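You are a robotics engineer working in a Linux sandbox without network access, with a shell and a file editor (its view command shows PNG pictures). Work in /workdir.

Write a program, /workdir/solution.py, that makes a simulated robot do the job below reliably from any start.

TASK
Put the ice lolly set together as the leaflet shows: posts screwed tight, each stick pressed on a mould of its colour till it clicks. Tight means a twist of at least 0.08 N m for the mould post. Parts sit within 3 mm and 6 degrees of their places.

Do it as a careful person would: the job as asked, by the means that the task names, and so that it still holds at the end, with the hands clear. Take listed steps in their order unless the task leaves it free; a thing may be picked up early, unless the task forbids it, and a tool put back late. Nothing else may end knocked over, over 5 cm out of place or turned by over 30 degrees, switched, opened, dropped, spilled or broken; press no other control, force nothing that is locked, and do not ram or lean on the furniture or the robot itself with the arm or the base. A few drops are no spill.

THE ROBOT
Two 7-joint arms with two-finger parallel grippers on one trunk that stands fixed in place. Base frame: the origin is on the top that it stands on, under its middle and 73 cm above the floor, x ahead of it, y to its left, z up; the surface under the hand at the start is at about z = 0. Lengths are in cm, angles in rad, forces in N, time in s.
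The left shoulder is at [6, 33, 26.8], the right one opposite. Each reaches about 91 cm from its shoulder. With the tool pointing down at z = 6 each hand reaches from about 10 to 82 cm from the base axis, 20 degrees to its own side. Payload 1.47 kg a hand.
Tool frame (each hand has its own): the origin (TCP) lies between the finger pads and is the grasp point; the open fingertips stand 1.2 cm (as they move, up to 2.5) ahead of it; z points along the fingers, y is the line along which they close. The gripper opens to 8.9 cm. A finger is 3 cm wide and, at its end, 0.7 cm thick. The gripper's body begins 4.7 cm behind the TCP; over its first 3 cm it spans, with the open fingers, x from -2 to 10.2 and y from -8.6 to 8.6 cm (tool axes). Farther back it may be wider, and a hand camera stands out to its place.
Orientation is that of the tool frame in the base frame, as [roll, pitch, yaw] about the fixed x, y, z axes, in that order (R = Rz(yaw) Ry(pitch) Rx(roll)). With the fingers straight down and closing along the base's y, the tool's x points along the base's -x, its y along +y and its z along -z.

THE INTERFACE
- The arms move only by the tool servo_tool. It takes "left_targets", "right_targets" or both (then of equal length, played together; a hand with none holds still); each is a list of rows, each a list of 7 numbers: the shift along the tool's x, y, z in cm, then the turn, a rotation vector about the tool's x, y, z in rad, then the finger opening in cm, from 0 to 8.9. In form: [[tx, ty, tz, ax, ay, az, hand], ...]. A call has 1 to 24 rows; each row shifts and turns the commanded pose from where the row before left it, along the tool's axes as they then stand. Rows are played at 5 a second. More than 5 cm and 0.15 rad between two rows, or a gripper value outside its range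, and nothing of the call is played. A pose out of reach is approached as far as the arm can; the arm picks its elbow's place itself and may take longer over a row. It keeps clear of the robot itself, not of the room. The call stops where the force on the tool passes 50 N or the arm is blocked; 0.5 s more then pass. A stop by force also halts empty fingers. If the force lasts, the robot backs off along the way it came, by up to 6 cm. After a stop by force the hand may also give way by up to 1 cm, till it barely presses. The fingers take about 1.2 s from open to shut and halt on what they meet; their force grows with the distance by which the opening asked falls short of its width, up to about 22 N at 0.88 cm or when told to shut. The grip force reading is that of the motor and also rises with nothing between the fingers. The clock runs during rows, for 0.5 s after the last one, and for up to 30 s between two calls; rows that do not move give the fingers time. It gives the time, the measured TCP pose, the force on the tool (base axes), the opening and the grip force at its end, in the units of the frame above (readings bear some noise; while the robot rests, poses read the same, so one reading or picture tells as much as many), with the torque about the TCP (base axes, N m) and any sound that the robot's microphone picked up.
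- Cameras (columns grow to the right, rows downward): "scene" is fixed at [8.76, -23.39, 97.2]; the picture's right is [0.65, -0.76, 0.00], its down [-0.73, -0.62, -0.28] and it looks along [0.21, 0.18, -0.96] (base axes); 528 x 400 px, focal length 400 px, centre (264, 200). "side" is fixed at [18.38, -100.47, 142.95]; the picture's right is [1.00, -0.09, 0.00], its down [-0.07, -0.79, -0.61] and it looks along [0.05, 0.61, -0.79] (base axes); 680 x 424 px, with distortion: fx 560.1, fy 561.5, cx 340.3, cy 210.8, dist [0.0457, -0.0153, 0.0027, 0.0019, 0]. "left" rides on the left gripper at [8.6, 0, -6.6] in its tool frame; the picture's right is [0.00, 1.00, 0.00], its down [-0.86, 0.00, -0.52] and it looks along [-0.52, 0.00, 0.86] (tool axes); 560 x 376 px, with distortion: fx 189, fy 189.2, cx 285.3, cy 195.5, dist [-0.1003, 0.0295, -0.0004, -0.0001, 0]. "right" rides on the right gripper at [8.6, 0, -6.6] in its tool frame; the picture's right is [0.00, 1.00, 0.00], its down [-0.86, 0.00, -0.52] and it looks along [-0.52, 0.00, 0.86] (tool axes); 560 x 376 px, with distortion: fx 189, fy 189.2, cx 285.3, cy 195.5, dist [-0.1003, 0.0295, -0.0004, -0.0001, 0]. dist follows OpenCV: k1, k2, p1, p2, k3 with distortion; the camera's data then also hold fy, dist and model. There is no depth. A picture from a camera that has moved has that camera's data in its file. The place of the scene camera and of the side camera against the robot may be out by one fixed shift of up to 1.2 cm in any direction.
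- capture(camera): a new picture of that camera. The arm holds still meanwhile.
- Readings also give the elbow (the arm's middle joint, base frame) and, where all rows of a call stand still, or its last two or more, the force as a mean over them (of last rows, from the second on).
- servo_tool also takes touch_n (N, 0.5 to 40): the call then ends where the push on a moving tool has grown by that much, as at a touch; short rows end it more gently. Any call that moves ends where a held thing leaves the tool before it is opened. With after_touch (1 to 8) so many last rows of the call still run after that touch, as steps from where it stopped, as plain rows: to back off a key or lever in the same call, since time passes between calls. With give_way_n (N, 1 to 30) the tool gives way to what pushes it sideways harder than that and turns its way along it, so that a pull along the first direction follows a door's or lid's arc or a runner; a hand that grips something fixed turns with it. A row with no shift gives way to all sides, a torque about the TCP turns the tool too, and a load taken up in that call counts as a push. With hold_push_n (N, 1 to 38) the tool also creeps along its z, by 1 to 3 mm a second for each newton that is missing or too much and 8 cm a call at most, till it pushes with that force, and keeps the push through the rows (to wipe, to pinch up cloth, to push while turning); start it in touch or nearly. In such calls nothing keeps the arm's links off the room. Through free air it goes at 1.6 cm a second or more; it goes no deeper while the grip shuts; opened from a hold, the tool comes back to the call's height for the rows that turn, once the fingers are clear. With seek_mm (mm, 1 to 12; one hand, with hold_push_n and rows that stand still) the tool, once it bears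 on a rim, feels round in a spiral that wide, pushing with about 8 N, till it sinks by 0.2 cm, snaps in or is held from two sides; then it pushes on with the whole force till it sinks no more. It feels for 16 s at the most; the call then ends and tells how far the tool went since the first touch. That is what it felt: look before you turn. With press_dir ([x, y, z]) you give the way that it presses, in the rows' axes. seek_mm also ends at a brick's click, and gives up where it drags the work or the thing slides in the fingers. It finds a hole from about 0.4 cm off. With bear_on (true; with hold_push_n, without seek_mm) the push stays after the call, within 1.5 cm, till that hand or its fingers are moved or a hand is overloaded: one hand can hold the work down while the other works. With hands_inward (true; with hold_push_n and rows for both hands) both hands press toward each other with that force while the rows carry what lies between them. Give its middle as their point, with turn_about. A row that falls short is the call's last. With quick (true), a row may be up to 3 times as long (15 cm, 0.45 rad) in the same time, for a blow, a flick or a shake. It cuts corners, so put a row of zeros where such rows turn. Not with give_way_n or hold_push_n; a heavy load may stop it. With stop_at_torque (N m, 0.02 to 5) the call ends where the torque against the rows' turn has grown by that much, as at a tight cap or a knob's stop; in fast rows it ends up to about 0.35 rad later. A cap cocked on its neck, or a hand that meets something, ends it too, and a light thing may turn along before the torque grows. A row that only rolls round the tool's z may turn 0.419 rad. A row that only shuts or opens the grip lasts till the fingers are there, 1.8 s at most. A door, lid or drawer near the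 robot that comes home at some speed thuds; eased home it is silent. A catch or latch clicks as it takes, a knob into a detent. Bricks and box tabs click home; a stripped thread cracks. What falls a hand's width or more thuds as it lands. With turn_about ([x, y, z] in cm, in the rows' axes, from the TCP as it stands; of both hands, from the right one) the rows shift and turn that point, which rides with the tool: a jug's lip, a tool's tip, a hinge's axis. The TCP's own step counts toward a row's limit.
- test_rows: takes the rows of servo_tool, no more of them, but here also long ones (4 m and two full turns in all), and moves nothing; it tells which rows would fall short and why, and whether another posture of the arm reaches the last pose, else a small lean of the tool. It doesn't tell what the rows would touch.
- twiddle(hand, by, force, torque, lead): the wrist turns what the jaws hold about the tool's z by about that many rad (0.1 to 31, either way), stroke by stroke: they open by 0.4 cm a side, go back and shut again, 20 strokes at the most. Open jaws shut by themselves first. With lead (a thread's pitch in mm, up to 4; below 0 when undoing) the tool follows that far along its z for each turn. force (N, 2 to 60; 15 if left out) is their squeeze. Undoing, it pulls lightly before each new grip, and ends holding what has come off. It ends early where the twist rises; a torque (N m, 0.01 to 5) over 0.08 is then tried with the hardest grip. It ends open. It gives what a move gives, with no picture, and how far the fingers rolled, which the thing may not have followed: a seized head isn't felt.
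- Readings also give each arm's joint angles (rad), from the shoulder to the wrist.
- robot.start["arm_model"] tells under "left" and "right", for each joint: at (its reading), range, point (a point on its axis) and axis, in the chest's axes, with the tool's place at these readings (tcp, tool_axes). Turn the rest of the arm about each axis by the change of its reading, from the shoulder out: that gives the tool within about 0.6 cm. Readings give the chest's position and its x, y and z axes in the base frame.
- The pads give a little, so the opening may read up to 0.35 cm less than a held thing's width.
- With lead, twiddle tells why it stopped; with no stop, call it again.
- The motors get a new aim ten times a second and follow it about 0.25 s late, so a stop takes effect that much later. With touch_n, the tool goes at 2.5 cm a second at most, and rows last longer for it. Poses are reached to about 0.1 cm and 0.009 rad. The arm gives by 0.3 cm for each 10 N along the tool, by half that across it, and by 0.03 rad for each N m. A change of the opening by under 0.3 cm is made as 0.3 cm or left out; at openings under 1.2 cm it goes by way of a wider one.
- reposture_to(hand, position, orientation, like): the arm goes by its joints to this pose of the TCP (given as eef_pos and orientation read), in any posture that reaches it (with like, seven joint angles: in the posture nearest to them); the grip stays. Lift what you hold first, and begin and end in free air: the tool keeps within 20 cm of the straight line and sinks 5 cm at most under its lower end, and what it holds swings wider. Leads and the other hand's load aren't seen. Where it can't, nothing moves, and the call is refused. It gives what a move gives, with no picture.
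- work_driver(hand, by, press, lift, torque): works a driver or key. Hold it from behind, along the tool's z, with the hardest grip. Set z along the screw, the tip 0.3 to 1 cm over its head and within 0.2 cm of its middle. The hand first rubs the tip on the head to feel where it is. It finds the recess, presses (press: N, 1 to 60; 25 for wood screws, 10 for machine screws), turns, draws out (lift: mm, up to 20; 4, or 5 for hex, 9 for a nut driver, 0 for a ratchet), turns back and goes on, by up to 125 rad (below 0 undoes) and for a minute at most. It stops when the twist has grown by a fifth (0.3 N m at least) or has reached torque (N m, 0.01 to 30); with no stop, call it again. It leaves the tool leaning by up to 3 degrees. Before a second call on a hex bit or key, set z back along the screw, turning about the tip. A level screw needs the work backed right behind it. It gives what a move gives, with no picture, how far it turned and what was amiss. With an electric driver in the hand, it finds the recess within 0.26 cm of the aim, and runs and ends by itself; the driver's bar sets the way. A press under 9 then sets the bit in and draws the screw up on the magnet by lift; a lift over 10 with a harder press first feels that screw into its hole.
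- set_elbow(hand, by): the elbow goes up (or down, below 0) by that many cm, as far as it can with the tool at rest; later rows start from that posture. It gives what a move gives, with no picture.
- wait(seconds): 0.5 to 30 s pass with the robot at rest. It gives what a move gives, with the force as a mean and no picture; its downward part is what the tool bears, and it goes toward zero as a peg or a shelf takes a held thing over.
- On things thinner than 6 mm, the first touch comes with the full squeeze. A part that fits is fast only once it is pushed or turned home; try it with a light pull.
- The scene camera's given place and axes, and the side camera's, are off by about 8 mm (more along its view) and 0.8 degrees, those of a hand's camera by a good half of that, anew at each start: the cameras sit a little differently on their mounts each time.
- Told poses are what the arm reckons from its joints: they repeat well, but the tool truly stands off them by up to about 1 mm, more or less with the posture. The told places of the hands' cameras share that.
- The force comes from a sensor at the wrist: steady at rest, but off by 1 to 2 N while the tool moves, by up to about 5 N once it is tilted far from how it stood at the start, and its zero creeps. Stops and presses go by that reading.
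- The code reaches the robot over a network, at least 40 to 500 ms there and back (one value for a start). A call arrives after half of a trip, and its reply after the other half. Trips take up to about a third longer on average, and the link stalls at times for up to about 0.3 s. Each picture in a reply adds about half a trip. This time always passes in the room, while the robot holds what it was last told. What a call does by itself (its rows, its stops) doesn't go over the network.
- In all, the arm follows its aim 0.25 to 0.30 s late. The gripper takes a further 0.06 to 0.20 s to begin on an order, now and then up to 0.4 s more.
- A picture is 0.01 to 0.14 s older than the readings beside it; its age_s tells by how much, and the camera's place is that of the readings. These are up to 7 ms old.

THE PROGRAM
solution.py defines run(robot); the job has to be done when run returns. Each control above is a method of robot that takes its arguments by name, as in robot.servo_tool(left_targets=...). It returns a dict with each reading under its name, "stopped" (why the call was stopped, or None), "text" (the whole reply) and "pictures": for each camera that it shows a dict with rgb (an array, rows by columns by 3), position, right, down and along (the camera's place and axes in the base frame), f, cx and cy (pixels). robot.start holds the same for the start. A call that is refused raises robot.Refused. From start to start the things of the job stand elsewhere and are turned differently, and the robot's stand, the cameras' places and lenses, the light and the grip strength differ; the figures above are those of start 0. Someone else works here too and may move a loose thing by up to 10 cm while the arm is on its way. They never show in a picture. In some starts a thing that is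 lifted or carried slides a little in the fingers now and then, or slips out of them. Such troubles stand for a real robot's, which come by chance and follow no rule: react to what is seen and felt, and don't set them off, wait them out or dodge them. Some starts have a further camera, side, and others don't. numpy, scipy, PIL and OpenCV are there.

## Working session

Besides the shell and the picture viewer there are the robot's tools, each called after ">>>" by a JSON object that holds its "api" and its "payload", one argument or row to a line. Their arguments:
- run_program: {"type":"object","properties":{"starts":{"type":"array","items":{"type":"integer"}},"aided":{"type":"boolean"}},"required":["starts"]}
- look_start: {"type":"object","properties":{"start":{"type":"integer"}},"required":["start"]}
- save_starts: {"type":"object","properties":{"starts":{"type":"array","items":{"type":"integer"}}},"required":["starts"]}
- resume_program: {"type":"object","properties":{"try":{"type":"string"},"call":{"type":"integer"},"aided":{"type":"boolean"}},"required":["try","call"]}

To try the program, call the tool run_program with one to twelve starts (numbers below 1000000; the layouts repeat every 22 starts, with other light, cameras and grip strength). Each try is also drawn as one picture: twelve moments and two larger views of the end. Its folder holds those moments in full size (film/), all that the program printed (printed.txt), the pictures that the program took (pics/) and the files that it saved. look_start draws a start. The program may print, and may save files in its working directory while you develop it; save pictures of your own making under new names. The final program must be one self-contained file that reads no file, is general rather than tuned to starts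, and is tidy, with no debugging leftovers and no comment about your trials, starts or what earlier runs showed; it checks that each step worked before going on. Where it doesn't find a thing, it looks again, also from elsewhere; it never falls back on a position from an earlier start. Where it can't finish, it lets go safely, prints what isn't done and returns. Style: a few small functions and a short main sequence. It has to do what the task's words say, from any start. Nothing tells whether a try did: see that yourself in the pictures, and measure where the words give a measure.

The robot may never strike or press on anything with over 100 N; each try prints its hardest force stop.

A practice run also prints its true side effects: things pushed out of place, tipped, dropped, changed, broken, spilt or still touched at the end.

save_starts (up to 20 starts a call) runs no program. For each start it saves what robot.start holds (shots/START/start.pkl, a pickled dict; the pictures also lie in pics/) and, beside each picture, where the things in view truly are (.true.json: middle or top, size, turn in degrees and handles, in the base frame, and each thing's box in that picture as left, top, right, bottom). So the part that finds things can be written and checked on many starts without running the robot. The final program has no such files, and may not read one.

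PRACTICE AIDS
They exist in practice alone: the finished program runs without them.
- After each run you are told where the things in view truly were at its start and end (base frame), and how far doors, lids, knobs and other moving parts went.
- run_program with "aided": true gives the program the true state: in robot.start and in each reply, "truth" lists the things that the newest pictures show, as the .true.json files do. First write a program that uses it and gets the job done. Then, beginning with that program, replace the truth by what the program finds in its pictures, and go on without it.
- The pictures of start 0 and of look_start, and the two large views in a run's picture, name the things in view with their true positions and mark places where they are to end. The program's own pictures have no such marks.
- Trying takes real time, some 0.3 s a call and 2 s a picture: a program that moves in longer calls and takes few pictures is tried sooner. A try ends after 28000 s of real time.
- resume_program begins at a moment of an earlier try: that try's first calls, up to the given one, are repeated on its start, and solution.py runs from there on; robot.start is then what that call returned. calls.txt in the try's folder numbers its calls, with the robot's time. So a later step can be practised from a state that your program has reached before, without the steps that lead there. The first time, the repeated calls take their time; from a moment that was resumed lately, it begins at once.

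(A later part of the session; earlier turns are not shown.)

View /workdir/v/ends090.png

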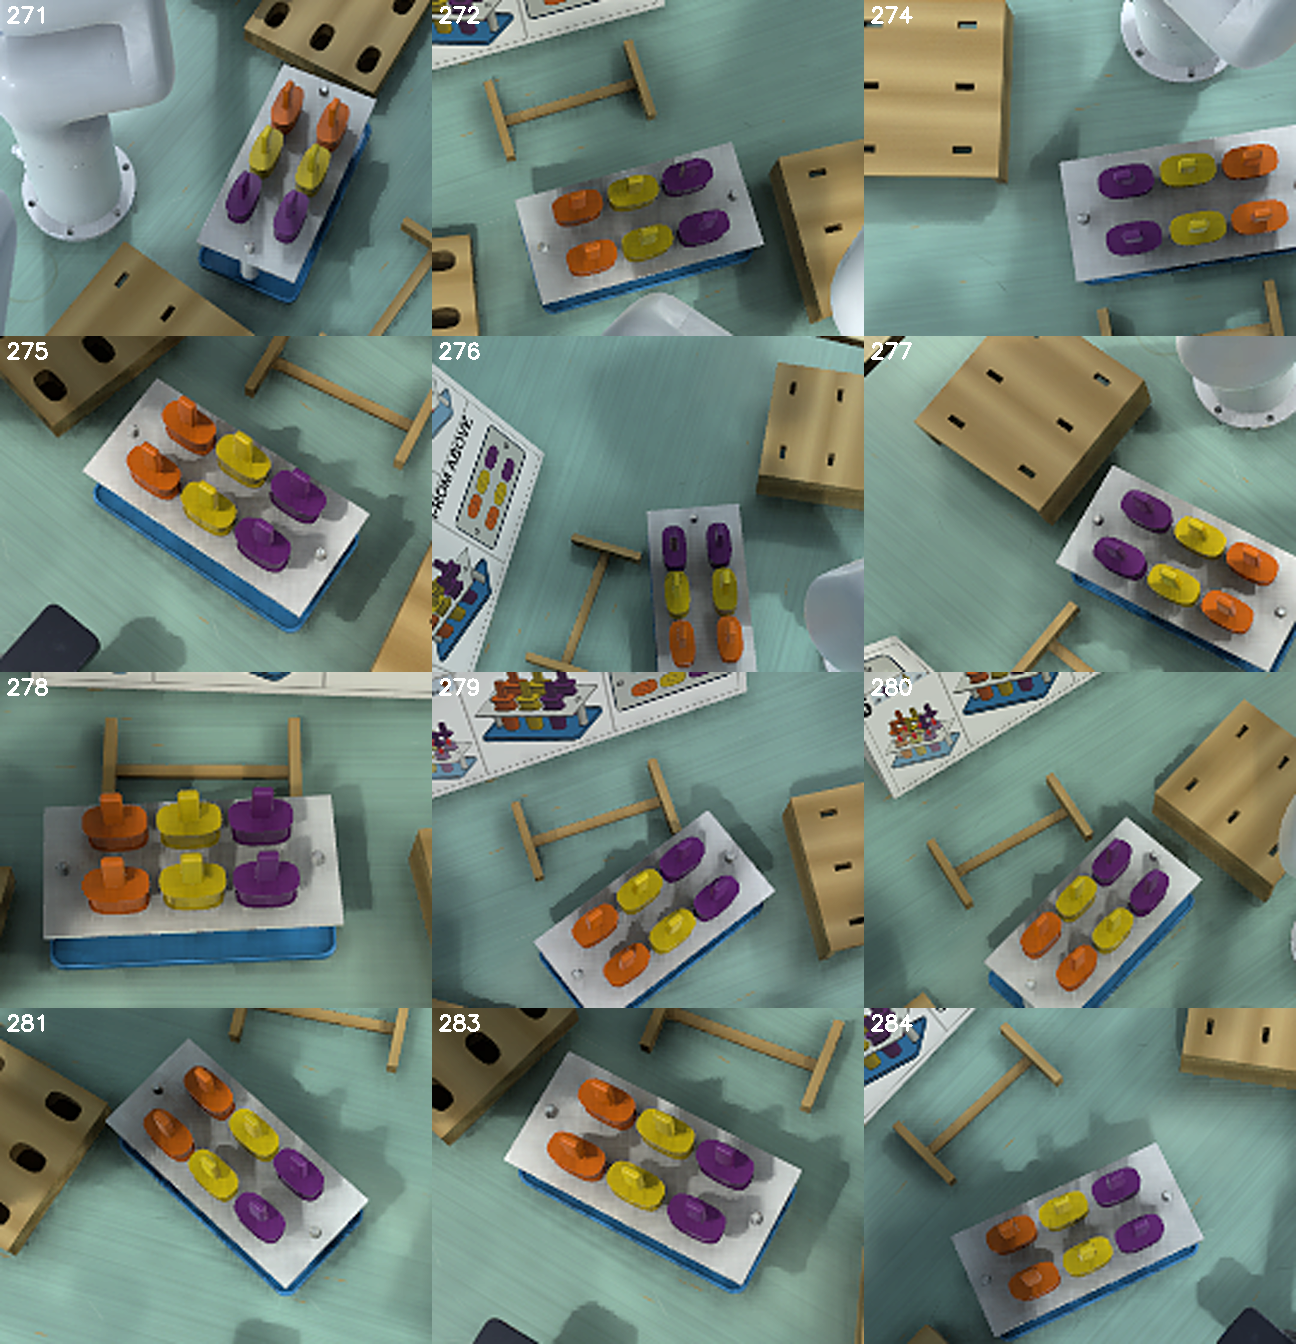

